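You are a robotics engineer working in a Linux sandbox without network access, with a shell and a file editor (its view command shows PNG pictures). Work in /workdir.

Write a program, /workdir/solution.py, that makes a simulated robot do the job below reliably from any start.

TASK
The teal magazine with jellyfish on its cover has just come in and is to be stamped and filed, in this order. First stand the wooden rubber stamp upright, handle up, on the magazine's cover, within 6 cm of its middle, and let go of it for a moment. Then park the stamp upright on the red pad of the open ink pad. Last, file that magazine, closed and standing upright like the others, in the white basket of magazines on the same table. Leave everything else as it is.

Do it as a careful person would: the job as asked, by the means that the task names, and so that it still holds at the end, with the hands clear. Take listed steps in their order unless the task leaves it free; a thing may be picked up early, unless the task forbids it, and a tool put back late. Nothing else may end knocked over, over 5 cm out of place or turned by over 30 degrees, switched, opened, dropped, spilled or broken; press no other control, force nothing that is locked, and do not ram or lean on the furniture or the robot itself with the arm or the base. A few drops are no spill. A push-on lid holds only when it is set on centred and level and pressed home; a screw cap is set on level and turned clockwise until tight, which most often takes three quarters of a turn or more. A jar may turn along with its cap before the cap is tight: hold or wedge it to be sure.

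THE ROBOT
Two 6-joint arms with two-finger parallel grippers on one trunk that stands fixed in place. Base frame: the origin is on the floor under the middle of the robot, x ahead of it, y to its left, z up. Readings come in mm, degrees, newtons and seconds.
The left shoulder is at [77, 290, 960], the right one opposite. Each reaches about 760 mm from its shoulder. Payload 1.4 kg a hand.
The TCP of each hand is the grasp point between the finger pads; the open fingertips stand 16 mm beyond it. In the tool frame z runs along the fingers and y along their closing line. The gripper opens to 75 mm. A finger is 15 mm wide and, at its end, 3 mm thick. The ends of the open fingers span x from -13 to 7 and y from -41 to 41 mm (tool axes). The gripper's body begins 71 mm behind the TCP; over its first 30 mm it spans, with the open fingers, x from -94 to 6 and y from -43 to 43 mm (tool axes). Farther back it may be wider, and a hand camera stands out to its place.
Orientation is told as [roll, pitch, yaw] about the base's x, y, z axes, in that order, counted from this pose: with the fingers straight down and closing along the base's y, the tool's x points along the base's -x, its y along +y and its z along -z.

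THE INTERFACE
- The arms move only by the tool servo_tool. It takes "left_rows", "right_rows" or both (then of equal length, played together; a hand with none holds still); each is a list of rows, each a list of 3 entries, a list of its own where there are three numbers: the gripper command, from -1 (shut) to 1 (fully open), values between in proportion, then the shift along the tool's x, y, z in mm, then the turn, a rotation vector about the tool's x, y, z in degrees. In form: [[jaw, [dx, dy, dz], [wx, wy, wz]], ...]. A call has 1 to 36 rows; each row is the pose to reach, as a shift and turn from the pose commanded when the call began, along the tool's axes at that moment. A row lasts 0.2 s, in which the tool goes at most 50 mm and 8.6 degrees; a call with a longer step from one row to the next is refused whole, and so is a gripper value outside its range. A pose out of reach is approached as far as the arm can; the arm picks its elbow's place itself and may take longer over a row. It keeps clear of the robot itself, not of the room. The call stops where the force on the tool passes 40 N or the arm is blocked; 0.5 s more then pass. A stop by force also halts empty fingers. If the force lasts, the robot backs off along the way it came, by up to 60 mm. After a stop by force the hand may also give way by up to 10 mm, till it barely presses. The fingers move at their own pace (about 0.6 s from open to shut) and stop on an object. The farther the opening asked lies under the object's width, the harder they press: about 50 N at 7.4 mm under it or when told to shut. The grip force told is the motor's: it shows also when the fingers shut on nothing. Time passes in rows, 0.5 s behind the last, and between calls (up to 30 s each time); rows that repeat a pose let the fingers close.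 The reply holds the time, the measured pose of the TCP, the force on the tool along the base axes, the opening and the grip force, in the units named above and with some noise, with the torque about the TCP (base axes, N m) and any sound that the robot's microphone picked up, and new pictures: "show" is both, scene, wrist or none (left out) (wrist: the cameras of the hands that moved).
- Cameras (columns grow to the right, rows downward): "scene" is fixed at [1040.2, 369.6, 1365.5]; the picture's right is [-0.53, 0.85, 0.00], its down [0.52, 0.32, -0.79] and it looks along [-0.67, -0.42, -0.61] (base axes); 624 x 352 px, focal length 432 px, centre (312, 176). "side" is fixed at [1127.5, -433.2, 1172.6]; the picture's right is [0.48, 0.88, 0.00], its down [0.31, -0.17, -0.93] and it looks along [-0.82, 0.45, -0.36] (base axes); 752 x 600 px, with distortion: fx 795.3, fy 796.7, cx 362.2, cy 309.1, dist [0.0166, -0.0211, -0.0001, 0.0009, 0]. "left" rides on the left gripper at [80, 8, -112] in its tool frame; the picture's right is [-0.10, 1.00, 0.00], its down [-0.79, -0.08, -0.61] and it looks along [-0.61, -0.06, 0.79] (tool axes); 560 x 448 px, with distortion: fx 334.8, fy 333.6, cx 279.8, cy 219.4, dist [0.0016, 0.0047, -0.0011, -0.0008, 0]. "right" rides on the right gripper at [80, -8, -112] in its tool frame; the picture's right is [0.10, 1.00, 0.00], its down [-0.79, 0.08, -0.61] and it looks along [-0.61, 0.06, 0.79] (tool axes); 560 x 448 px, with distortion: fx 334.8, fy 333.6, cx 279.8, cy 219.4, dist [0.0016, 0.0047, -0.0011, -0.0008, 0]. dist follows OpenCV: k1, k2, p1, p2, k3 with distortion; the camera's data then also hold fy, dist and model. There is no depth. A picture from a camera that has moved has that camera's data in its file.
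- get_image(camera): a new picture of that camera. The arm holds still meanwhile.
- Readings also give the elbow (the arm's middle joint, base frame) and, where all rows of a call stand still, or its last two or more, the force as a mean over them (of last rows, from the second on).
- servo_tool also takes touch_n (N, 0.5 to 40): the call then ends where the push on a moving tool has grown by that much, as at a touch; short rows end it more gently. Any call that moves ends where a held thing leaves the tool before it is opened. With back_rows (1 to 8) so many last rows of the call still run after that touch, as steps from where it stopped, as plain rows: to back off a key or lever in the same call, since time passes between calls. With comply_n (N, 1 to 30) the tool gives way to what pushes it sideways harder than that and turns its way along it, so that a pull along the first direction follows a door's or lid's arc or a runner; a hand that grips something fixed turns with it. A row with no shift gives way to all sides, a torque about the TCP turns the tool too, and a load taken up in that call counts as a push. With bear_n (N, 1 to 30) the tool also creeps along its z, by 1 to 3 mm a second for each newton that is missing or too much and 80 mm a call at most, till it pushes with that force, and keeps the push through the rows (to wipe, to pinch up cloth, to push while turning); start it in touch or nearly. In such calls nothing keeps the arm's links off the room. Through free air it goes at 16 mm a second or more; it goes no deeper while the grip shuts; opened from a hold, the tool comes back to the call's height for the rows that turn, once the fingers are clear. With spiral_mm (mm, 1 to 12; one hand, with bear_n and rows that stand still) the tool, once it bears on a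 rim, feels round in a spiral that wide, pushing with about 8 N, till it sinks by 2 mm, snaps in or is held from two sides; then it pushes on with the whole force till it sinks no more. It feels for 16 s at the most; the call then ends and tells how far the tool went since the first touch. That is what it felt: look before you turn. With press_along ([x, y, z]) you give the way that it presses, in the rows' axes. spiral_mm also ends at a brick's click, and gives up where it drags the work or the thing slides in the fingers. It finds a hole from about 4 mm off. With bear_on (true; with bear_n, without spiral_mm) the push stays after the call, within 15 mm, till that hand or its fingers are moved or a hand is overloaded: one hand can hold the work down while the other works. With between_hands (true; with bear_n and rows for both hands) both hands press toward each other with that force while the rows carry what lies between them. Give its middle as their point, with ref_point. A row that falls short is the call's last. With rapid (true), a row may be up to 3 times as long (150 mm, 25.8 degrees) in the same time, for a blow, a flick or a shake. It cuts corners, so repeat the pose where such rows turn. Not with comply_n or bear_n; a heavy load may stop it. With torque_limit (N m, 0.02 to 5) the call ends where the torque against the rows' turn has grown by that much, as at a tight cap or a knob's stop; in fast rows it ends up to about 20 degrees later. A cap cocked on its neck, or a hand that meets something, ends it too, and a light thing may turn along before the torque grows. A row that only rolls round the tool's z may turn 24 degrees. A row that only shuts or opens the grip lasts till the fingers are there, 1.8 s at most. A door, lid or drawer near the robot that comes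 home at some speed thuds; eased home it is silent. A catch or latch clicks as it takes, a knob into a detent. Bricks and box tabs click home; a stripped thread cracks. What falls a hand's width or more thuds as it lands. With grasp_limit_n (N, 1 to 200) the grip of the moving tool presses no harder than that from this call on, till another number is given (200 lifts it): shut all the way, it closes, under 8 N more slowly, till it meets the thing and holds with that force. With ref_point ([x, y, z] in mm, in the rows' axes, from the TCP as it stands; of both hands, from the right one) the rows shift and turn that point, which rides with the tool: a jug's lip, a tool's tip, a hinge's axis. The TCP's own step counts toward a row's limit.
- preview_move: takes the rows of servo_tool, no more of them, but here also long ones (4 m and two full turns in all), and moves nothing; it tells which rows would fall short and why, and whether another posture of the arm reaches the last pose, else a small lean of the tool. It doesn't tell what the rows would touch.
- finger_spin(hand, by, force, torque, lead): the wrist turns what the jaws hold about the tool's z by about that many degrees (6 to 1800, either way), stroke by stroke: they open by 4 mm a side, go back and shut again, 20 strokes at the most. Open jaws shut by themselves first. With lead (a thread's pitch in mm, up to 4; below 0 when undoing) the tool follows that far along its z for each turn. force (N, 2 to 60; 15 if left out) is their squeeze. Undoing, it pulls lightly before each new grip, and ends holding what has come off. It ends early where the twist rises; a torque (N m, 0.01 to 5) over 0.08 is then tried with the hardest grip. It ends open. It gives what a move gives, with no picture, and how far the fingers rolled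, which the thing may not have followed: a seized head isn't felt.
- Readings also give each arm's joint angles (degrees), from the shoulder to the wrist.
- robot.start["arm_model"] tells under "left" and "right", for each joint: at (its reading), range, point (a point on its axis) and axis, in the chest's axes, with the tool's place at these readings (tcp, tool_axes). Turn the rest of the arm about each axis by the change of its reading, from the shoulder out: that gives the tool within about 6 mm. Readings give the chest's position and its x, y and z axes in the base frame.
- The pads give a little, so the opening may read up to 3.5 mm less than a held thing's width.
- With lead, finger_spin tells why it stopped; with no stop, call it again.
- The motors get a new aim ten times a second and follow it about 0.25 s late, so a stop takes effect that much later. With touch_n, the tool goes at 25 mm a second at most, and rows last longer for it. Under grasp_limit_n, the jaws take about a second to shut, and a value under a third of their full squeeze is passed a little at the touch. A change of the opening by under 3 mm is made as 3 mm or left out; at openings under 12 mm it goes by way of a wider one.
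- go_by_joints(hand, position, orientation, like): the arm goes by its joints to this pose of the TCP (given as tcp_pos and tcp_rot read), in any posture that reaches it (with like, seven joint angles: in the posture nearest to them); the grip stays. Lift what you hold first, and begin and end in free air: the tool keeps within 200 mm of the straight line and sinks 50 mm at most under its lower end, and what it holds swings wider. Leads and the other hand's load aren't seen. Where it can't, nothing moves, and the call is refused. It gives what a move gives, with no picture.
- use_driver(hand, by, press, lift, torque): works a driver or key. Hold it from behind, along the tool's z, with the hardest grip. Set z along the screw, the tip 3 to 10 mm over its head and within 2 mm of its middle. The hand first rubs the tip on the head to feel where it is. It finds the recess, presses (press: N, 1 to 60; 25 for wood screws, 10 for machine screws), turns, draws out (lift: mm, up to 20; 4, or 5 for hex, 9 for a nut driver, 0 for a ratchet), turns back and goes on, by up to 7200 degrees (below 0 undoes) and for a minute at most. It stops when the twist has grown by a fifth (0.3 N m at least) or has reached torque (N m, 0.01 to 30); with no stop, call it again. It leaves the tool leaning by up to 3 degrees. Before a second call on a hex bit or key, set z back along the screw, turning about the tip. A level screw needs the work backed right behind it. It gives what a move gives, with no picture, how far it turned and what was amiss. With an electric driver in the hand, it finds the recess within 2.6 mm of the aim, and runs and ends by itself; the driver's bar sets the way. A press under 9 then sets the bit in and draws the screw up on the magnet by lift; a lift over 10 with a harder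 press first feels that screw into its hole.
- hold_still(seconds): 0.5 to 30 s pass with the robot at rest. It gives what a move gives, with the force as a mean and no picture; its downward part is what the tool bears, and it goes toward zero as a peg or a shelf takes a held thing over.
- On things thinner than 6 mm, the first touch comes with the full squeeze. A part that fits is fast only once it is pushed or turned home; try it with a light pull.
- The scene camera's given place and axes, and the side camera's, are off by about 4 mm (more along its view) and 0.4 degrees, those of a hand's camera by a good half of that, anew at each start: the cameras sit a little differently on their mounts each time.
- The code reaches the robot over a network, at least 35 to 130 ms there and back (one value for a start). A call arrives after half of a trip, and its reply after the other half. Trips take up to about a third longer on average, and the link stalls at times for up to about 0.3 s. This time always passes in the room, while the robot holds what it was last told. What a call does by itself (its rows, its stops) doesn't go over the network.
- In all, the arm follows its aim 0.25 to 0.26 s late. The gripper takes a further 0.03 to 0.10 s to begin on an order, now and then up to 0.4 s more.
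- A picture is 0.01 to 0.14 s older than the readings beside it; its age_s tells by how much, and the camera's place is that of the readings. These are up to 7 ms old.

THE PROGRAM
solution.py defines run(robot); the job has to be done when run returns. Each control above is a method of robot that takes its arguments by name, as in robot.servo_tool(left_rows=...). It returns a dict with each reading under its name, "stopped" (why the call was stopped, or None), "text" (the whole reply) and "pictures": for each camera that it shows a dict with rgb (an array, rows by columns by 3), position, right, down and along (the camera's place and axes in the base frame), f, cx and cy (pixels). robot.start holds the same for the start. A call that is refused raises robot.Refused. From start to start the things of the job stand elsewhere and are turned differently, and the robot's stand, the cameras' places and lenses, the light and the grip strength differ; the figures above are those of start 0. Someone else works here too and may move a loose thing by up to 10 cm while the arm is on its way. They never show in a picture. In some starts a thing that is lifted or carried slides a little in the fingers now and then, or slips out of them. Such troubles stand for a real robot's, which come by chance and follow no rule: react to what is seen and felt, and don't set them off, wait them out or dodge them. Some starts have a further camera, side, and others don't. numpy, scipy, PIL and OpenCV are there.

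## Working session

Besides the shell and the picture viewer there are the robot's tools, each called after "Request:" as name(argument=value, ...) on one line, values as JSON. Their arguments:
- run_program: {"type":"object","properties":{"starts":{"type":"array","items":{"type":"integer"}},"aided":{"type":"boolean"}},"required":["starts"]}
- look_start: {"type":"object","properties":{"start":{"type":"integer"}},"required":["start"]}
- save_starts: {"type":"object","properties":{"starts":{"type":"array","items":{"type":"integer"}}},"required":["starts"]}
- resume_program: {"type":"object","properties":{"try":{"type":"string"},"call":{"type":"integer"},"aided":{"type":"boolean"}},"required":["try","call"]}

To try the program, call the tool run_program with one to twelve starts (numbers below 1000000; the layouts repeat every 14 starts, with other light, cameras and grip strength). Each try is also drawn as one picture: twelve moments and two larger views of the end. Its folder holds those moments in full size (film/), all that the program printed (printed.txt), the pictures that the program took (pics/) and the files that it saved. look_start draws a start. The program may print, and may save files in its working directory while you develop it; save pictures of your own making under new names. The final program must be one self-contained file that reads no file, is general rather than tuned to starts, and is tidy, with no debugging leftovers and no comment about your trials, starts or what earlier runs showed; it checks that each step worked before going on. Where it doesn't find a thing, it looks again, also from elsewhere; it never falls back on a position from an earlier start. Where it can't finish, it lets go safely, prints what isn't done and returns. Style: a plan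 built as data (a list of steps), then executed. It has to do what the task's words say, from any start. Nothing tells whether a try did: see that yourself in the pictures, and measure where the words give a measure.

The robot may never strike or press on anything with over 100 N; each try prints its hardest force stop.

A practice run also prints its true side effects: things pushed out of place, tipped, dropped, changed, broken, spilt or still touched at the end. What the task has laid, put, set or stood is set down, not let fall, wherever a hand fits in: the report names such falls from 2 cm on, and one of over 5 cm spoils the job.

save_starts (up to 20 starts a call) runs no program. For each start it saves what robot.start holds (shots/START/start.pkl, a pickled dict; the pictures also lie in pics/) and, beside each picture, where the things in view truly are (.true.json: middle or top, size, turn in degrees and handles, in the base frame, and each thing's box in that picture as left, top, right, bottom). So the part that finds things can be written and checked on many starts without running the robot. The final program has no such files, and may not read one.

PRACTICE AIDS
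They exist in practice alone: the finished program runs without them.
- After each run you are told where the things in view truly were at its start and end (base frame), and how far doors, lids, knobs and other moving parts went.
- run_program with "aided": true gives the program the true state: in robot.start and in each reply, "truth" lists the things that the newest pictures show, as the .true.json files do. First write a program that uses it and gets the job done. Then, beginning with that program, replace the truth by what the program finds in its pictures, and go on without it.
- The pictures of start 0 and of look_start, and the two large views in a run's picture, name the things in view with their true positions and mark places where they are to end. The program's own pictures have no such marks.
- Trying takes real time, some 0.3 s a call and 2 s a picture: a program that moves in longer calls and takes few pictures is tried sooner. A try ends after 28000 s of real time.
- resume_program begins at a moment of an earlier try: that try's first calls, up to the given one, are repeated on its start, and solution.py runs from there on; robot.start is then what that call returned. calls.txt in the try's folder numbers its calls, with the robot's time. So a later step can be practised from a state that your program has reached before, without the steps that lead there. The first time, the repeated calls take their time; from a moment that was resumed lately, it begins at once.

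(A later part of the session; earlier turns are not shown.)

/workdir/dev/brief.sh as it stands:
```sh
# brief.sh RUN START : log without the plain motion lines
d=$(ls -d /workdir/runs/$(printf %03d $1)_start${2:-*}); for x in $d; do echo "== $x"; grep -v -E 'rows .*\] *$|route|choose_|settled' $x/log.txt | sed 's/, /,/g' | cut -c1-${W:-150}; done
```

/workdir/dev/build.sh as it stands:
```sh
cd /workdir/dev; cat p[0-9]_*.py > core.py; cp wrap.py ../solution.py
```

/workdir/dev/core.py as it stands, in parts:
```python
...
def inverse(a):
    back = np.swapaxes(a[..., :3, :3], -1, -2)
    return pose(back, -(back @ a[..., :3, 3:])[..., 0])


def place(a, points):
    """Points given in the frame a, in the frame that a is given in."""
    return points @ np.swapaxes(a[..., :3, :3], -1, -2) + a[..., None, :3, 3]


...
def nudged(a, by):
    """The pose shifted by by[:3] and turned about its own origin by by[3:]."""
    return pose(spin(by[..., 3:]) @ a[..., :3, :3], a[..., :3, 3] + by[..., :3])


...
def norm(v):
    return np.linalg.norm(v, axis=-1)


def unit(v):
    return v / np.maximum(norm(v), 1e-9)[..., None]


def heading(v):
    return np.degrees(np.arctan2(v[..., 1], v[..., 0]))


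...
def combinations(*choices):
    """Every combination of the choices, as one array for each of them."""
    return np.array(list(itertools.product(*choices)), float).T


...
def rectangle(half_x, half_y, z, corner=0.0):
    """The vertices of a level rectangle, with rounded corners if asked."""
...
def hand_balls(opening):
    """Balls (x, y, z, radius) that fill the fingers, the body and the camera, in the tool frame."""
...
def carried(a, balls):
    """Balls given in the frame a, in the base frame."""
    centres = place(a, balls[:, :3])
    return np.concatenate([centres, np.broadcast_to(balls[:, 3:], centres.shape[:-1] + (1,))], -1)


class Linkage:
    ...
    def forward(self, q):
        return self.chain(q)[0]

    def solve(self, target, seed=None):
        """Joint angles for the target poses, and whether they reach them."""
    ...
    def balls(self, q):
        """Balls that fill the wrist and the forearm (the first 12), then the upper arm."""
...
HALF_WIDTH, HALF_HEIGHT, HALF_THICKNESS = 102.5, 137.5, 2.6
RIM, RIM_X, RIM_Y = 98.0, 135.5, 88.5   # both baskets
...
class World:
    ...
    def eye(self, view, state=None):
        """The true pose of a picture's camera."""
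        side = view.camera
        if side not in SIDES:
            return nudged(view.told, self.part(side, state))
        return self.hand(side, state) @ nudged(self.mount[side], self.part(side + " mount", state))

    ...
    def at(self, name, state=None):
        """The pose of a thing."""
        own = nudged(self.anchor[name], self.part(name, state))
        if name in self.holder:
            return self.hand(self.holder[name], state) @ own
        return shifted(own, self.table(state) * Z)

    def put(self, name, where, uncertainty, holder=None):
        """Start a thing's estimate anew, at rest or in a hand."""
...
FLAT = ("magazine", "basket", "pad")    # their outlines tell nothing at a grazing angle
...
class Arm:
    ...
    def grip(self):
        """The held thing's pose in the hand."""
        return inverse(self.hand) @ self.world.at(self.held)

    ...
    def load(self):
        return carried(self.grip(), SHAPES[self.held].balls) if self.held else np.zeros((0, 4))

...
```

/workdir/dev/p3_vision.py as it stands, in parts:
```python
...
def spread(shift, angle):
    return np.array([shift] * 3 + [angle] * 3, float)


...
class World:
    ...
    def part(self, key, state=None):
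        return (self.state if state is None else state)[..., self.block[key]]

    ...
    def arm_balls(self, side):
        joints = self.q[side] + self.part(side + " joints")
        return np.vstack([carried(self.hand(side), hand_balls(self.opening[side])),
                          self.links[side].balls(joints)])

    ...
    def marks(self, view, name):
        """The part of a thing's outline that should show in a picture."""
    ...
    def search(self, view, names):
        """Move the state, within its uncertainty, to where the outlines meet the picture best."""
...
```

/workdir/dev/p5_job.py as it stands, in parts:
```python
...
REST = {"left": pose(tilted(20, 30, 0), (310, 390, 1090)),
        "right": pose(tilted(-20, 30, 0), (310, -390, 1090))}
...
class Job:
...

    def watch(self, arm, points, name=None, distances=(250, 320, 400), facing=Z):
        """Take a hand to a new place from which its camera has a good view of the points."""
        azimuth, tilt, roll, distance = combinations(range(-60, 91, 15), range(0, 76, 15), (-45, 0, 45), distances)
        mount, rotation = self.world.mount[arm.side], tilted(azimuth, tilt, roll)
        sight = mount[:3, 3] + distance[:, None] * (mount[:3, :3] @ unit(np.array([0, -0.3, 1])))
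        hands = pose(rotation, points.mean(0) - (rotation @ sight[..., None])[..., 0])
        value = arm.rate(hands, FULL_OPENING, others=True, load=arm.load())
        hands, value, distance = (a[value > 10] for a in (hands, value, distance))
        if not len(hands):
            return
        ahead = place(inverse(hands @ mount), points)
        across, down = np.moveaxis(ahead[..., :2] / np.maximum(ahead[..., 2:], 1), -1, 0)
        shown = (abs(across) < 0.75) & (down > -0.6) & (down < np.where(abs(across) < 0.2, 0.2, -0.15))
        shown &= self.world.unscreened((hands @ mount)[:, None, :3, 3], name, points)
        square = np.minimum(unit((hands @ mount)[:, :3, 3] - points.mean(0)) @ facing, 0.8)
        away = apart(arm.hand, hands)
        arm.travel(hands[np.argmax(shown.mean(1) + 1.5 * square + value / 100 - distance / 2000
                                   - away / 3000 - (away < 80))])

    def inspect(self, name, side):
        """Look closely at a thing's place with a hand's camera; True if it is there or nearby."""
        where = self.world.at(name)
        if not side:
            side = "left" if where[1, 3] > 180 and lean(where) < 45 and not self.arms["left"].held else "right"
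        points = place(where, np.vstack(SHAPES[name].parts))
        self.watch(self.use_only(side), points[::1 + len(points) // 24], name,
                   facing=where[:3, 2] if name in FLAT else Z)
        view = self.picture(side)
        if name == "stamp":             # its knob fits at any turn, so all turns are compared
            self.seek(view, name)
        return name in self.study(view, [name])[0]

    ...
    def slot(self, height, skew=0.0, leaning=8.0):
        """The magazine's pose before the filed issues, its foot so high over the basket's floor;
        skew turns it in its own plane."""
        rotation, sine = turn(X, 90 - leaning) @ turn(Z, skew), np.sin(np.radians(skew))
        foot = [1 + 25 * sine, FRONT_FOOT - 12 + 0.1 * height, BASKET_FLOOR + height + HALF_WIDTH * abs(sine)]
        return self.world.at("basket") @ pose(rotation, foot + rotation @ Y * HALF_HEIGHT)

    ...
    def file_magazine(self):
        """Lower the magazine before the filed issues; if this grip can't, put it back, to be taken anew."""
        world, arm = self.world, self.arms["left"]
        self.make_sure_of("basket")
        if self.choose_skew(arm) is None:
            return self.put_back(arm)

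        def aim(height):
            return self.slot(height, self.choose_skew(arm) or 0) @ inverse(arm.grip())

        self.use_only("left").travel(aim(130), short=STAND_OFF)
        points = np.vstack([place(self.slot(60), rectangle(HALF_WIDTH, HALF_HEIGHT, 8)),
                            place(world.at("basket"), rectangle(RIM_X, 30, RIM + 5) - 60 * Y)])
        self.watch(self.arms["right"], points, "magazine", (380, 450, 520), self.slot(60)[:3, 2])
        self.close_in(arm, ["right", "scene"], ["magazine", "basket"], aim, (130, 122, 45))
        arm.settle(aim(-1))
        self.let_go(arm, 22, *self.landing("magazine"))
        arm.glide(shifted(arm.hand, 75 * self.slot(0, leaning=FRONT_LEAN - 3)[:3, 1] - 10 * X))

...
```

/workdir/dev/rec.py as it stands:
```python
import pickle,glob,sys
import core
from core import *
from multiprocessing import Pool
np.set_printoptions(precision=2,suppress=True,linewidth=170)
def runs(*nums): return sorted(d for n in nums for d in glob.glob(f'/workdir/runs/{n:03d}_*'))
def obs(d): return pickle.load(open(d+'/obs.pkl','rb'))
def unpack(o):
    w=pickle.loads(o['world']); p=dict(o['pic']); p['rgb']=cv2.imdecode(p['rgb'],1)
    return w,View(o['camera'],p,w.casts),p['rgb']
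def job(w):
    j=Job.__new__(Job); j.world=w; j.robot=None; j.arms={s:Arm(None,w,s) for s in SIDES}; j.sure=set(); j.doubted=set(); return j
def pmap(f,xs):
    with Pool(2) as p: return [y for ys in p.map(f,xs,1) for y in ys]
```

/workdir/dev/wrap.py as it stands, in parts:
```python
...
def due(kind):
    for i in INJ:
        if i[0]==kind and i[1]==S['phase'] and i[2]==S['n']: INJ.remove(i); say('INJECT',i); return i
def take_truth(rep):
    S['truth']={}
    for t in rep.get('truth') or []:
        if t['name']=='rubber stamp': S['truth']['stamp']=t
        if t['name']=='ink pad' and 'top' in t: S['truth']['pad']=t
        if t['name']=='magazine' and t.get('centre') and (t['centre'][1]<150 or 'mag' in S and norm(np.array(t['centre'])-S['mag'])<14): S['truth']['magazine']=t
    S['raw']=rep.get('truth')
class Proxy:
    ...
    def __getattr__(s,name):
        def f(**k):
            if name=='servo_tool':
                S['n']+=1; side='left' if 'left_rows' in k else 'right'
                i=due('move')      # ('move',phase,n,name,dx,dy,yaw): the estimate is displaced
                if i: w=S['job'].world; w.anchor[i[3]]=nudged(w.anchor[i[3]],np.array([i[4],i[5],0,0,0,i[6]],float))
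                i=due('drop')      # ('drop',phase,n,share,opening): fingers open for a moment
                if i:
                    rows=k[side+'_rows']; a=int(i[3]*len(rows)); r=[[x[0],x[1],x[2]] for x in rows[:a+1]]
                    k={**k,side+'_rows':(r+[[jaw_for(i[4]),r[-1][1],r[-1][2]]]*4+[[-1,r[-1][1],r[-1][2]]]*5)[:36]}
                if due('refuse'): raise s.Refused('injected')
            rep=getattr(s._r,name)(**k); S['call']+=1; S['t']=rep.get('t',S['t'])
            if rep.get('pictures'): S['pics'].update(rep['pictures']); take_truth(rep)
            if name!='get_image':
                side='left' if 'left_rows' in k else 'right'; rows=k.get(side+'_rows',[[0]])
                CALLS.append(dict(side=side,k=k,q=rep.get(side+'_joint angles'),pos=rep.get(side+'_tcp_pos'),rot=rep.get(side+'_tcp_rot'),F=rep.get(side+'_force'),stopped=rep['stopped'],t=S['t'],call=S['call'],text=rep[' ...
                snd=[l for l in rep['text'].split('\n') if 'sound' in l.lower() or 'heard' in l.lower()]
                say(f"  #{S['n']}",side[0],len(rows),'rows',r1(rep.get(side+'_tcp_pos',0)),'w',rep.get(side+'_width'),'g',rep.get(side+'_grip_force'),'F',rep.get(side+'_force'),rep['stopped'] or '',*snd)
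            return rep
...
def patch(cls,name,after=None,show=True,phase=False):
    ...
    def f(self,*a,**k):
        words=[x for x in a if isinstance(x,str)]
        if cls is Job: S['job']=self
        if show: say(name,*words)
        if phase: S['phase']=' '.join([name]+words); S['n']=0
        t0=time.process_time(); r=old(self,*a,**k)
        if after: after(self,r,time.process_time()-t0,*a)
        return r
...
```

```bash
cd /workdir/dev && sh brief.sh 9 26 | cut -c1-140; grep -c . ../runs/009_start26/log.txt
```

```text
== /workdir/runs/009_start26
[  0   0.0] inject []
[  0   0.0] survey
[  0   0.0]   SEEK scene magazine anywhere True [610.4,-7.9,819.7] 0 1s
[  0   0.0]   SEEK scene basket anywhere True [525.0,303.3,719.2] 0 2s
[  0   0.0]   SEEK scene tray anywhere True [557.7,-9.1,719.2] 0 1s
[  0   0.0]   SEEK scene pad anywhere True [488.0,-231.0,719.2] 0 1s
[  0   0.0]   SEEK scene stamp anywhere True [344.2,4.6,735.2] 91 2s
[  0   0.0] OBS0 scene mag+189/0.80[0,1,-1] bas+49/0.88 tra+44/0.75 pad+64/1.00[-1,0,-1] sta+25/0.76[-14,-2,-24]tilt91/0
[  0   0.0]   SEEK right stamp  True [390.1,-12.7,718.7] 0 1s
[  0   0.0] OBS1 right mag+73/0.81[-2,1,-1] bas+17/0.88 tra+41/0.78 pad+46/1.00[-3,0,-1] sta+82/0.94[-3,-1,-1]
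[  0   0.0] OBS2 left mag+86/0.72[-1,2,-1] bas+23/0.91 tra+44/0.64 pad+48/1.00[-2,1,-1] sta+84/0.87[-1,0,-1]
[  0   0.0] locate pad
[  3  15.8] OBS3 right mag+32/0.75[-1,2,-1] tra+16/0.75 pad+65/1.00[-3,0,-1]
[  3  15.8] locate stamp
[  5  19.6]   SEEK right stamp  True [389.6,-5.4,719.2] 0 3s
[  5  19.6] OBS4 right mag+62/0.73[-2,1,-1] bas-10/1.00 tra+22/0.73 pad+19/1.00[-4,0,-1] sta+88/0.85[-3,1,-1]
[  5  19.6] take_stamp magazine
[  9  49.4] OBS5 right mag-3/1.00 tra+24/1.00 sta+60/0.92[-4,0,-1]
[ 11  52.9] OBS6 right tra+37/0.57 pad+30/1.00[-6,0,-1] sta+55/1.00[-4,0,-1]
[ 13  56.0] OBS7 right tra+36/0.56 pad+23/1.00[-6,0,-1] sta+52/0.96[-4,0,0]
[ 15  59.0] OBS8 right tra+35/0.51 pad+13/1.00[-6,0,-1] sta+36/0.81[-4,0,0]
[ 18  65.9] OBS9 right tra+39/0.97 pad+39/1.00[-6,0,0] sta+40/0.93[-3,0,-2]tilt2/0
[ 19  65.9] OBS10 scene mag+189/0.72[-3,0,-1] bas+49/0.88 tra+44/0.80 pad+64/1.00[-5,-1,-1] sta+24/0.79[-3,1,1]tilt2/0
[ 19  65.9] set_stamp magazine
[ 23  91.3] OBS11 right mag+119/0.81[-3,0,-1] bas+19/0.47 tra+16/1.00 sta+43/0.95[-5,-1,0]tilt19/19
[ 24  91.3] OBS12 scene mag+175/0.71[-3,0,-1] bas+49/0.88 tra+25/0.84 pad+64/1.00[-5,-1,-1] sta+72/0.89[-4,1,-1]tilt19/19
[ 26  97.1] OBS13 right mag+109/0.92[-3,0,-1] tra+21/0.62 pad-11/1.00 sta+42/0.95[-4,-1,0]tilt1/2
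[ 27  97.1] OBS14 scene mag+129/0.78[-3,0,-1] bas+49/0.88 tra+35/0.63 pad+51/1.00[-5,-1,-1] sta+61/0.79[-4,-1,0]tilt2/2
[ 29 101.6] OBS15 right mag+103/0.90[-3,0,-1] tra-6/1.00 pad-8/1.00 sta+41/0.95[-5,-1,0]tilt1/2
[ 30 101.6] OBS16 scene mag+129/0.77[-2,0,-1] bas+49/0.86 tra+36/0.61 pad+33/1.00[-5,-1,-1] sta+62/0.98[-4,-1,0]tilt1/2
[ 35 113.5] OBS17 right mag+74/0.92[-2,-1,-1] tra-4/1.00 pad-7/0.86 sta+71/0.92[-5,-1,-1]
[ 36 113.5] OBS18 scene mag+141/0.79[-2,-1,-1] bas+49/0.88 tra+39/0.67 pad+35/0.94[-4,-2,-1] sta+85/0.98[-5,-1,-1]
[ 36 113.5] take_stamp pad
[ 39 137.6] OBS19 right mag+150/0.93[-2,-1,-1] bas+26/0.50 tra-1/1.00 sta+105/0.85[-4,-1,-1]
[ 41 141.3] OBS20 right mag+111/0.95[-2,-1,-1] bas+21/0.43 tra-2/1.00 sta+105/0.86[-4,-1,-1]
[ 45 147.9] OBS21 right mag+97/0.93[-2,-1,-1] bas+20/0.40 tra-1/0.00 sta+104/0.78[-4,-1,-1]
[ 48 153.6] OBS22 right mag+82/0.96[-2,-1,-1] bas+12/0.50 sta+104/0.78[-4,-1,-1]
[ 51 160.2] OBS23 right mag+78/0.94[-2,-1,-1] bas+19/0.53 sta+90/0.90[-2,-1,-3]tilt1/1
[ 52 160.2] OBS24 scene mag+168/0.72[-2,-1,-1] bas+49/0.88 tra+30/0.87 pad+64/1.00[-4,-3,-1] sta+62/0.87[-4,-1,-2]tilt1/1
[ 52 160.2] set_stamp pad
[ 54 168.8] OBS25 right mag+142/0.94[-3,-2,-1] bas+26/0.96 tra+32/0.78 sta+90/0.92[-3,0,-4]tilt9/10
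[ 55 168.8] OBS26 scene mag+189/0.72[-2,-1,-1] bas+49/0.88 tra+44/0.70 pad+52/1.00[-4,-3,-1] sta+64/0.34[-3,-1,-3]tilt9/10
[ 57 174.0] OBS27 right tra+46/0.76 pad+14/1.00[-4,-3,-1] sta+90/0.96[-4,-1,-3]tilt0/2
[ 58 174.0] OBS28 scene mag+189/0.75[-2,-2,-1] bas+49/0.88 tra+44/0.64 pad+46/1.00[-4,-3,-1] sta+68/0.71[-3,-1,-3]tilt0/2
[ 61 180.6] OBS29 right tra+43/0.51 pad+33/1.00[-4,-3,-1] sta+90/0.94[-2,0,-2]tilt0/1
[ 62 180.6] OBS30 scene mag+189/0.72[-2,-2,-1] bas+49/0.88 tra+44/0.64 pad+53/1.00[-4,-3,-1] sta+65/0.94[-3,-2,-2]tilt0/1
[ 67 192.3] OBS31 right tra+49/0.51 pad+39/1.00[-4,-3,-1] sta+104/0.98[-4,-4,-1]
[ 68 192.3] OBS32 scene mag+189/0.74[-2,-2,-1] bas+49/0.88 tra+44/0.66 pad+54/1.00[-4,-3,-1] sta+89/0.96[-4,-3,-1]
[ 68 192.3] take_magazine
[ 68 192.3] locate basket left
[ 71 202.7] OBS33 left mag-7/0.71 bas+49/0.98
[ 71 202.7] locate magazine left
[ 73 209.3] OBS34 left mag+189/0.83[-2,-2,-1] bas+20/0.85 tra+20/0.80 pad+52/1.00[-4,-4,-1] sta+106/0.84[-4,-4,-1]
[ 76 221.8] OBS35 left tra+13/0.69
[ 77 221.8] OBS36 scene mag+189/0.70[-2,-2,-1] bas+49/0.88 tra+44/0.64 pad+54/1.00[-4,-4,-1] sta+89/1.00[-4,-4,-1]
[ 79 226.4] OBS37 left tra+19/0.63
[ 80 226.4] OBS38 scene mag+189/0.72[-1,-3,-1] bas+49/0.88 tra+44/0.70 pad+54/1.00[-4,-4,-1] sta+89/1.00[-3,-4,-1]
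[ 82 230.5] OBS39 left tra+15/0.60
[ 83 230.5] OBS40 scene mag+187/0.74[-1,-3,-1] bas+49/0.86 tra+44/0.70 pad+54/1.00[-4,-4,-1] sta+89/0.99[-3,-4,-1]
[ 90 249.1] OBS41 scene mag+176/0.90[-2,-1,-1] bas+49/0.88 tra+27/0.74 pad+45/1.00[-4,-4,0] sta+89/1.00[-4,-4,0]
[ 90 249.1] file_magazine
[ 94 269.3] OBS42 right mag+135/0.85 tra+33/0.94
[ 95 269.3]   SEEK scene basket  False False False 1s
[ 95 269.3] OBS43 scene mag+175/0.93 bas!26/0.38 tra+99/0.84 pad+55/1.00[-3,-4,-1] sta+89/0.97[-3,-4,-1]
[ 95 269.3] PRINT Trouble in trying to file the magazine in the white basket: the basket is not where it was.
[ 95 269.3] recover
[ 96 275.7] take_magazine
[ 96 275.7] file_magazine
[ 96 275.7] locate basket
[ 98 278.6] OBS44 right mag+107/0.97[0,1,-1] bas+42/0.76
[101 291.6] OBS45 right mag+138/0.83[0,0,-1] tra+33/0.91
[102 291.6]   SEEK scene basket  False False False 1s
[102 291.6] OBS46 scene mag+176/0.93[1,-1,-2] bas!26/0.35 tra+99/0.82 pad+55/1.00[-3,-4,-1] sta+89/0.98[-3,-4,-1]
[104 299.9] OBS47 right mag+166/0.92 tra+33/0.94
[105 299.9] OBS48 scene mag+175/0.73[1,-1,-1] bas+46/0.85 tra+99/0.84 pad+55/1.00[-3,-5,-1] sta+89/0.99[-3,-5,-1]
[108 305.4] OBS49 right mag+173/0.91[1,-3,0] tra+34/0.94
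[109 305.4] OBS50 scene mag+176/0.65[2,-1,0] bas+46/0.85 tra+99/0.82 pad+55/1.00[-3,-5,-1] sta+89/1.00[-2,-5,-1]
[112 314.1] OBS51 right mag!116/0.59 tra+34/0.94
[113 314.1] OBS52 scene mag+173/0.65[8,-5,0] bas+46/0.87 tra+99/0.84 pad+55/1.00[-3,-5,-1] sta+89/0.99[-2,-5,-1]
[119 331.2] OBS53 right mag+104/0.96 tra+34/0.94
[120 331.2] OBS54 scene mag+175/0.82[3,-3,-1] bas+48/0.88 tra+99/0.82 pad+55/1.00[-3,-5,-1] sta+89/0.99[-2,-5,-1]
[121 331.2] OBS55 right mag+104/0.97[-4,-10,-1] tra+33/0.94
[122 331.2] OBS56 scene mag+175/0.79[-4,-10,-1] bas+48/0.88 tra+99/0.80 pad+55/1.00[-3,-5,-1] sta+89/0.99[-2,-5,-1]
[122 331.2] clear_hands
[124 344.7] END
198
```

```bash
cd /workdir/dev && cat show.py; python3 show.py 9 26 43 45 49 51
```

```text
import sys,glob
from dv import *
d=glob.glob(f'/workdir/runs/{int(sys.argv[1]):03d}_start{sys.argv[2]}')[0]
ims=[]
for a in sys.argv[3:]:
    I=cv2.imread(f'{d}/obs{int(a):02d}.jpg'); 
    if I.shape[1]>560: I=cv2.resize(I,(560,316))
    I=I[:370].copy(); cv2.putText(I,a,(5,20),0,.7,(255,255,255),2); ims.append(I)
sheet(ims,2)
```

View /workdir/view/a.png

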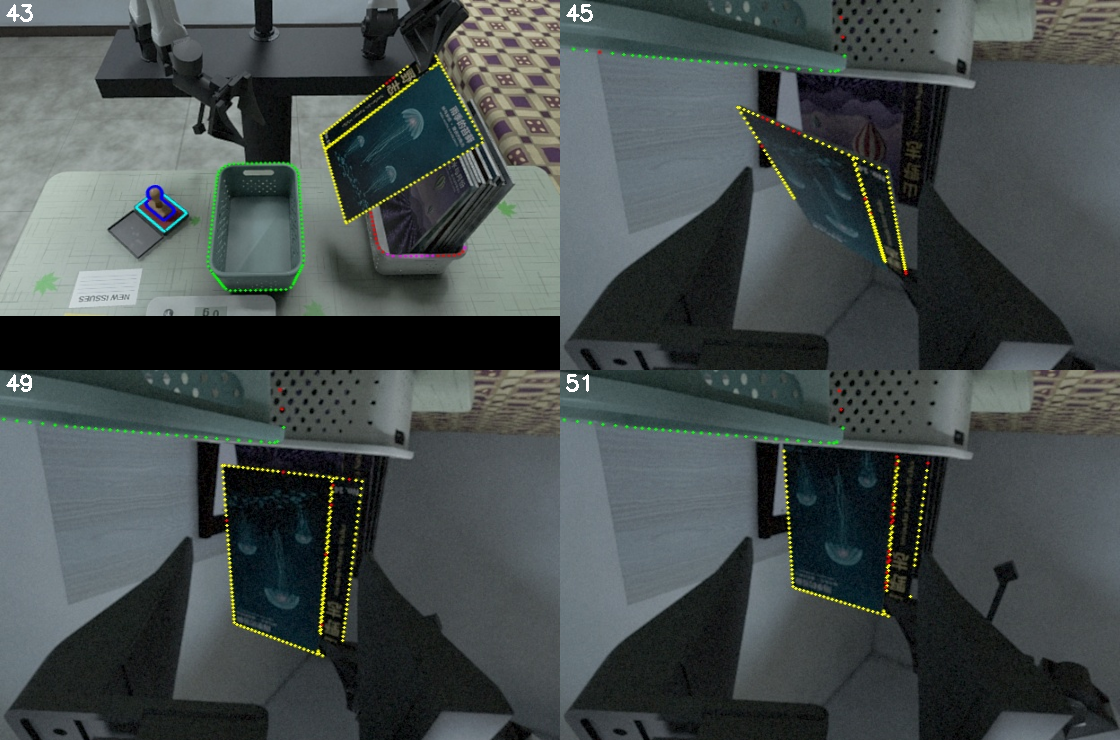

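```bash
cd /workdir/dev && sed -n '/OBS46/,/OBS55/p' ../runs/009_start26/log.txt | cut -c1-150; python3 - <<'E'
def sub(f,a,b):
    s=open(f).read(); assert s.count(a)==1,(f,a,s.count(a)); open(f,'w').write(s.replace(a,b))
sub('p5_job.py','''    def watch(self, arm, points, name=None, distances=(250, 320, 400), facing=Z):
        """Take a hand to a new place from which its camera has a good view of the points."""''','''    def watch(self, arm, points, name=None, distances=(250, 320, 400), normals=(Z,)):
        """Take a hand to a new place from which its camera has a good view of the points,
        square enough to the faces with these normals."""''')
sub('p5_job.py','''square = np.minimum(unit((hands @ mount)[:, :3, 3] - points.mean(0)) @ facing, 0.8)''','''square = np.minimum((unit((hands @ mount)[:, :3, 3] - points.mean(0)) @ np.transpose(normals)).min(1), 0.8)''')
sub('p5_job.py','facing=where[:3, 2] if name in FLAT else Z)','normals=[where[:3, 2] if name in FLAT else Z])')
sub('p5_job.py','(380, 450, 520), self.slot(60)[:3, 2])','(380, 450, 520), [self.slot(60)[:3, 2], Z])')
E
sh build.sh
cat > t30.py <<'E'
# watcher vantage for filing, on recorded worlds
from rec import *
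def f(d):
    O=obs(d); o=next(o for o in O if o['camera']=='right' and pickle.loads(o['world']).holder.get('magazine'))
    w,v,_=unpack(o); j=job(w); out=[]
    def desc(eye):
        p=place(w.at('basket'),np.array([[0,-50,RIM]]))[0]; r=eye[:3,3]-p
        return f'el {np.degrees(np.arcsin(r[2]/norm(r))):3.0f} az {heading(r):4.0f} d {norm(r):3.0f}'
    old=desc(w.eye(v))
    arm=j.arms['right']; q=arm.links.solve(REST['right'])[0]; w.q['right']=q; w.told['right']=arm.links.forward(q)
    got=[]; arm.travel=lambda p,**k: got.append(p)
    points = np.vstack([place(j.slot(60), rectangle(HALF_WIDTH, HALF_HEIGHT, 8)),place(w.at("basket"), rectangle(RIM_X, 30, RIM + 5) - 60 * Y)])
    j.watch(arm, points, "magazine", (380, 450, 520), [j.slot(60)[:3, 2], Z])
    if not got: return [d[-12:]+' none']
    q=arm.links.solve(got[0])[0]; w.q['right']=q-w.part('right joints'); w.told['right']=arm.links.forward(w.q['right'])
    n=[len(w.marks(v,'basket').points)]
    w.holder.pop('magazine')
    for h in (130,45,0):
        w.put('magazine',j.slot(h),spread(1,1)); n.append((len(w.marks(v,'magazine').points),len(w.marks(v,'basket').points)))
    return [f'{d[-12:]} old {old} new {desc(w.eye(v))} tcp {got[0][:3,3].round()} marks {n}']
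print('\n'.join(pmap(f,[d for d in runs(*map(int,sys.argv[1:])) if not d.endswith('008_start10')])))
E
export OPENBLAS_NUM_THREADS=1; python3 t30.py 8 9
```

```text
[102 291.6] OBS46 scene mag+176/0.93[1,-1,-2] bas!26/0.35 tra+99/0.82 pad+55/1.00[-3,-4,-1] sta+89/0.98[-3,-4,-1]
[102 291.6]   route left room 28 0s
[103 299.9]   #4 l 16 rows [454.6, 301.9, 1083.0] w 4.6 g 50.8 F [-2.2, -1.0, -4.1] 
[104 299.9] OBS47 right mag+166/0.92 tra+33/0.94
[105 299.9] OBS48 scene mag+175/0.73[1,-1,-1] bas+46/0.85 tra+99/0.84 pad+55/1.00[-3,-5,-1] sta+89/0.99[-3,-5,-1]
[106 304.0]   #5 l 5 rows [456.6, 299.3, 1088.2] w 4.6 g 51.3 F [-0.6, 0.7, 0.6] 
[107 305.4]   #6 l 4 rows [456.7, 299.0, 1080.9] w 4.6 g 51.0 F [-0.4, 1.3, 0.4] 
[107 305.4]   settled [1.5, -0.4, -0.6, 0.0, -0.5, 0.1]
[108 305.4] OBS49 right mag+173/0.91[1,-3,0] tra+34/0.94
[109 305.4] OBS50 scene mag+176/0.65[2,-1,0] bas+46/0.85 tra+99/0.82 pad+55/1.00[-3,-5,-1] sta+89/1.00[-2,-5,-1]
[110 312.3]   #7 l 19 rows [460.0, 290.8, 1004.5] w 4.6 g 51.1 F [0.2, 0.7, 1.8] 
[111 314.1]   #8 l 6 rows [455.3, 290.8, 1004.5] w 4.6 g 51.1 F [2.4, 0.3, -1.8] 
[111 314.1]   settled [-0.6, 0.1, 1.2, 0.1, -0.4, 0.1]
[112 314.1] OBS51 right mag!116/0.59 tra+34/0.94
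[113 314.1] OBS52 scene mag+173/0.65[8,-5,0] bas+46/0.87 tra+99/0.84 pad+55/1.00[-3,-5,-1] sta+89/0.99[-2,-5,-1]
[114 320.5]   #9 l 13 rows [455.9, 287.1, 962.3] w 4.6 g 50.7 F [0.0, 1.3, 1.2] 
[115 322.3]   #10 l 6 rows [453.2, 287.2, 962.1] w 4.6 g 50.6 F [3.4, 0.3, -3.0] 
[116 323.9]   #11 l 5 rows [453.5, 286.8, 960.6] w 4.6 g 51.2 F [-0.4, 0.3, 2.0] 
[116 323.9]   settled [1.1, -0.3, 1.8, 0.0, -0.8, 0.0]
[117 326.4]   #12 l 8 rows [453.5, 286.7, 960.7] w 21.4 g 0.2 F [0.4, -0.3, -0.7] 
[118 331.2]   #13 l 21 rows [441.6, 302.6, 1045.7] w 21.4 g 0.0 F [0.5, -0.3, -3.0] 
[119 331.2] OBS53 right mag+104/0.96 tra+34/0.94
[120 331.2] OBS54 scene mag+175/0.82[3,-3,-1] bas+48/0.88 tra+99/0.82 pad+55/1.00[-3,-5,-1] sta+89/0.99[-2,-5,-1]
[121 331.2] OBS55 right mag+104/0.97[-4,-10,-1] tra+33/0.94
/008_start11 old el   1 az -118 d 442 new el  36 az -147 d 477 tcp [ 298.  128. 1053.] marks [48, (133, 49), (144, 47), (132, 48)]
/008_start12 old el   1 az -119 d 441 new el  36 az -147 d 476 tcp [ 294.  133. 1054.] marks [47, (132, 49), (142, 47), (129, 48)]
/008_start13 old el   1 az -118 d 447 new el  36 az -147 d 479 tcp [ 243.  133. 1055.] marks [48, (127, 49), (142, 47), (129, 48)]
/008_start14 old el   1 az -119 d 446 new el  36 az -147 d 481 tcp [ 301.   79. 1054.] marks [48, (130, 49), (143, 47), (130, 48)]
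/008_start15 old el   1 az -103 d 448 new el  44 az -133 d 485 tcp [ 331.   43. 1099.] marks [47, (140, 48), (148, 47), (132, 47)]
/008_start16 old el  15 az -118 d 531 new el  50 az -113 d 419 tcp [ 401.   18. 1068.] marks [47, (132, 46), (150, 46), (131, 47)]
/008_start17 old el   1 az -103 d 443 new el  44 az -133 d 485 tcp [ 332.   40. 1101.] marks [47, (139, 48), (148, 47), (132, 47)]
/008_start18 old el   1 az -104 d 447 new el  50 az -113 d 420 tcp [ 397.   66. 1066.] marks [47, (127, 46), (148, 46), (128, 47)]
/008_start19 old el   1 az -118 d 447 new el  35 az -147 d 550 tcp [ 251.  101. 1087.] marks [48, (153, 49), (150, 47), (135, 48)]
/008_start20 old el  15 az -118 d 528 new el  50 az -113 d 417 tcp [ 396.   16. 1068.] marks [47, (133, 46), (151, 46), (131, 47)]
/008_start21 old el   1 az -103 d 449 new el  49 az -112 d 420 tcp [ 400.   67. 1063.] marks [47, (130, 46), (150, 46), (131, 47)]
/009_start10 old el  15 az -119 d 532 new el  48 az -128 d 491 tcp [ 347.    1. 1113.] marks [25, (106, 44), (134, 43), (122, 44)]
/009_start12 old el   1 az -118 d 442 new el  36 az -132 d 473 tcp [ 337.   74. 1054.] marks [28, (113, 49), (129, 47), (120, 47)]
/009_start17 old el   1 az -103 d 443 new el  35 az -147 d 546 tcp [ 204.   44. 1090.] marks [45, (107, 49), (123, 47), (110, 48)]
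/009_start26 old el   1 az -118 d 445 new el  36 az -132 d 477 tcp [ 340.   70. 1055.] marks [21, (130, 49), (135, 47), (122, 47)]
```

```bash
cd /workdir/dev && python3 - <<'E'
s=open('t30.py').read()
s=s.replace("""    w.holder.pop('magazine')
""","""    L=j.arms['left']; g=L.grip(); q=L.links.solve(np.array([j.slot(h)@inverse(g) for h in (130,45,0)]))[0]
    A=np.concatenate([carried(L.links.forward(q),np.vstack([hand_balls(5),L.load()])),L.links.balls(q)],-2); B=w.arm_balls('right')
    n.append((norm(A[:,:,None,:3]-B[:,:3])-A[:,:,None,3]-B[:,3]).min((1,2)).round())
    w.holder.pop('magazine')
""")
open('t30.py','w').write(s)
s=open('p5_job.py').read()
s=s.replace("combinations(range(-60, 91, 15), range(0, 76, 15), (-45, 0, 45), distances)","combinations(\n            range(-60, 91, 15), range(0, 76, 10), range(-60, 61, 30), distances)")
open('p5_job.py','w').write(s)
E
sh build.sh; export OPENBLAS_NUM_THREADS=1; python3 t30.py 8 9
```

```text
/008_start11 old el   1 az -118 d 442 new el  43 az -111 d 552 tcp [ 403.   -9. 1129.] marks [49, array([217., 227., 235.]), (164, 49), (146, 49), (132, 49)]
/008_start12 old el   1 az -119 d 441 new el  43 az -111 d 551 tcp [ 400.   -4. 1130.] marks [50, array([216., 224., 233.]), (169, 49), (145, 49), (132, 49)]
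/008_start13 old el   1 az -118 d 447 new el  43 az -111 d 553 tcp [ 346.   -3. 1132.] marks [49, array([215., 225., 233.]), (161, 49), (148, 49), (132, 49)]
/008_start14 old el   1 az -119 d 446 new el  43 az -110 d 556 tcp [ 406.  -56. 1131.] marks [49, array([214., 223., 233.]), (166, 49), (146, 49), (132, 49)]
/008_start15 old el   1 az -103 d 448 new el  43 az -110 d 554 tcp [ 359.  -55. 1130.] marks [50, array([218., 226., 235.]), (167, 49), (146, 49), (132, 49)]
/008_start16 old el  15 az -118 d 531 new el  53 az -106 d 421 tcp [ 414.   20. 1074.] marks [43, array([ 82.,  86., 100.]), (145, 43), (152, 43), (133, 43)]
/008_start17 old el   1 az -103 d 443 new el  43 az -111 d 553 tcp [ 360.  -58. 1132.] marks [49, array([215., 222., 231.]), (167, 49), (145, 49), (132, 49)]
/008_start18 old el   1 az -104 d 447 new el  47 az -119 d 419 tcp [ 383.   67. 1061.] marks [48, array([63., 70., 89.]), (105, 49), (127, 48), (114, 48)]
/008_start19 old el   1 az -118 d 447 new el  43 az -110 d 555 tcp [ 407.   -1. 1129.] marks [49, array([219., 228., 236.]), (167, 49), (146, 49), (132, 49)]
/008_start20 old el  15 az -118 d 528 new el  52 az -106 d 488 tcp [ 396.  -28. 1125.] marks [49, array([133., 148., 167.]), (159, 48), (153, 48), (134, 49)]
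/008_start21 old el   1 az -103 d 449 new el  47 az -119 d 418 tcp [ 386.   69. 1058.] marks [48, array([63., 70., 88.]), (106, 49), (129, 48), (114, 48)]
/009_start10 old el  15 az -119 d 532 new el  51 az -106 d 493 tcp [ 411.  -28. 1122.] marks [24, array([132., 145., 164.]), (137, 48), (150, 48), (133, 49)]
/009_start12 old el   1 az -118 d 442 new el  43 az -111 d 549 tcp [ 401.   -7. 1131.] marks [22, array([221., 228., 236.]), (138, 49), (132, 49), (132, 49)]
/009_start17 old el   1 az -103 d 443 new el  43 az -111 d 551 tcp [ 360.  -58. 1132.] marks [22, array([214., 220., 229.]), (153, 49), (147, 49), (132, 49)]
/009_start26 old el   1 az -118 d 445 new el  43 az -110 d 552 tcp [ 405.  -10. 1131.] marks [16, array([215., 223., 232.]), (168, 49), (146, 49), (132, 49)]
```

```bash
cd /workdir/dev && python3 - <<'E'
def sub(f,a,b):
    s=open(f).read(); assert s.count(a)==1,(f,a,s.count(a)); open(f,'w').write(s.replace(a,b))
sub('p5_job.py','square + value / 100','square + value / 50')
sub('p5_job.py','(380, 450, 520)','(420, 480, 540)')
sub('wrap.py','''                i=due('move')      # ('move',phase,n,name,dx,dy,yaw): the estimate is displaced
                if i: w=S['job'].world; w.anchor[i[3]]=nudged(w.anchor[i[3]],np.array([i[4],i[5],0,0,0,i[6]],float))
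''','')
sub('wrap.py',"""S['n']=0
""","""S['n']=0; displace()
        if name=='choose_edge_grip': S['phase']='edge'; S['n']=0; displace()
""")
sub('wrap.py','''def take_truth(rep):''','''def displace():      # ('move',phase,0,name,dx,dy,yaw,blind looks): the estimate is displaced
    while (i:=due('move')):
        w=S['job'].world; w.anchor[i[3]]=nudged(w.anchor[i[3]],np.array([i[4],i[5],0,0,0,i[6]],float)); S['blind']=i[7]
_confirm=Job.confirm
def confirm(self,*a):
    if S.get('blind'): S['blind']-=1; return
    _confirm(self,*a)
Job.confirm=confirm
def take_truth(rep):''')
E
sh build.sh
cat > inject.txt <<'E'
[('move','take_stamp magazine',0,'stamp',-30,-90,30,1),('move','set_stamp pad',0,'pad',-40,70,25,0),('move','file_magazine',0,'basket',0,60,0,0)]
[('drop','set_stamp magazine',1,0.15,50),('move','edge',0,'magazine',0,20,6,0)]
[('drop','set_stamp pad',1,0.5,50),('refuse','take_magazine',3)]
[('drop','set_stamp magazine',1,0.6,50),('drop','file_magazine',1,0.02,20)]
E
sed -i 's/^W=.*//' brief.sh; cat > res.py <<'E'
# res.py RUN : outcome lines from the logs
import sys,glob,re
for n in sys.argv[1:]:
  for d in sorted(glob.glob(f'/workdir/runs/{int(n):03d}_*')):
    L=open(d+'/log.txt').read().split('\n'); print('==',d[14:],L[-2][:60])
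    for l in L:
        if re.search('PRINT|INJECT|skew|put_back|Error|sound|heard|stop|SEEK .* False',l) : print('  ',l[:170].replace('Trouble in trying to',''))
E
```

```text
(no output)
```

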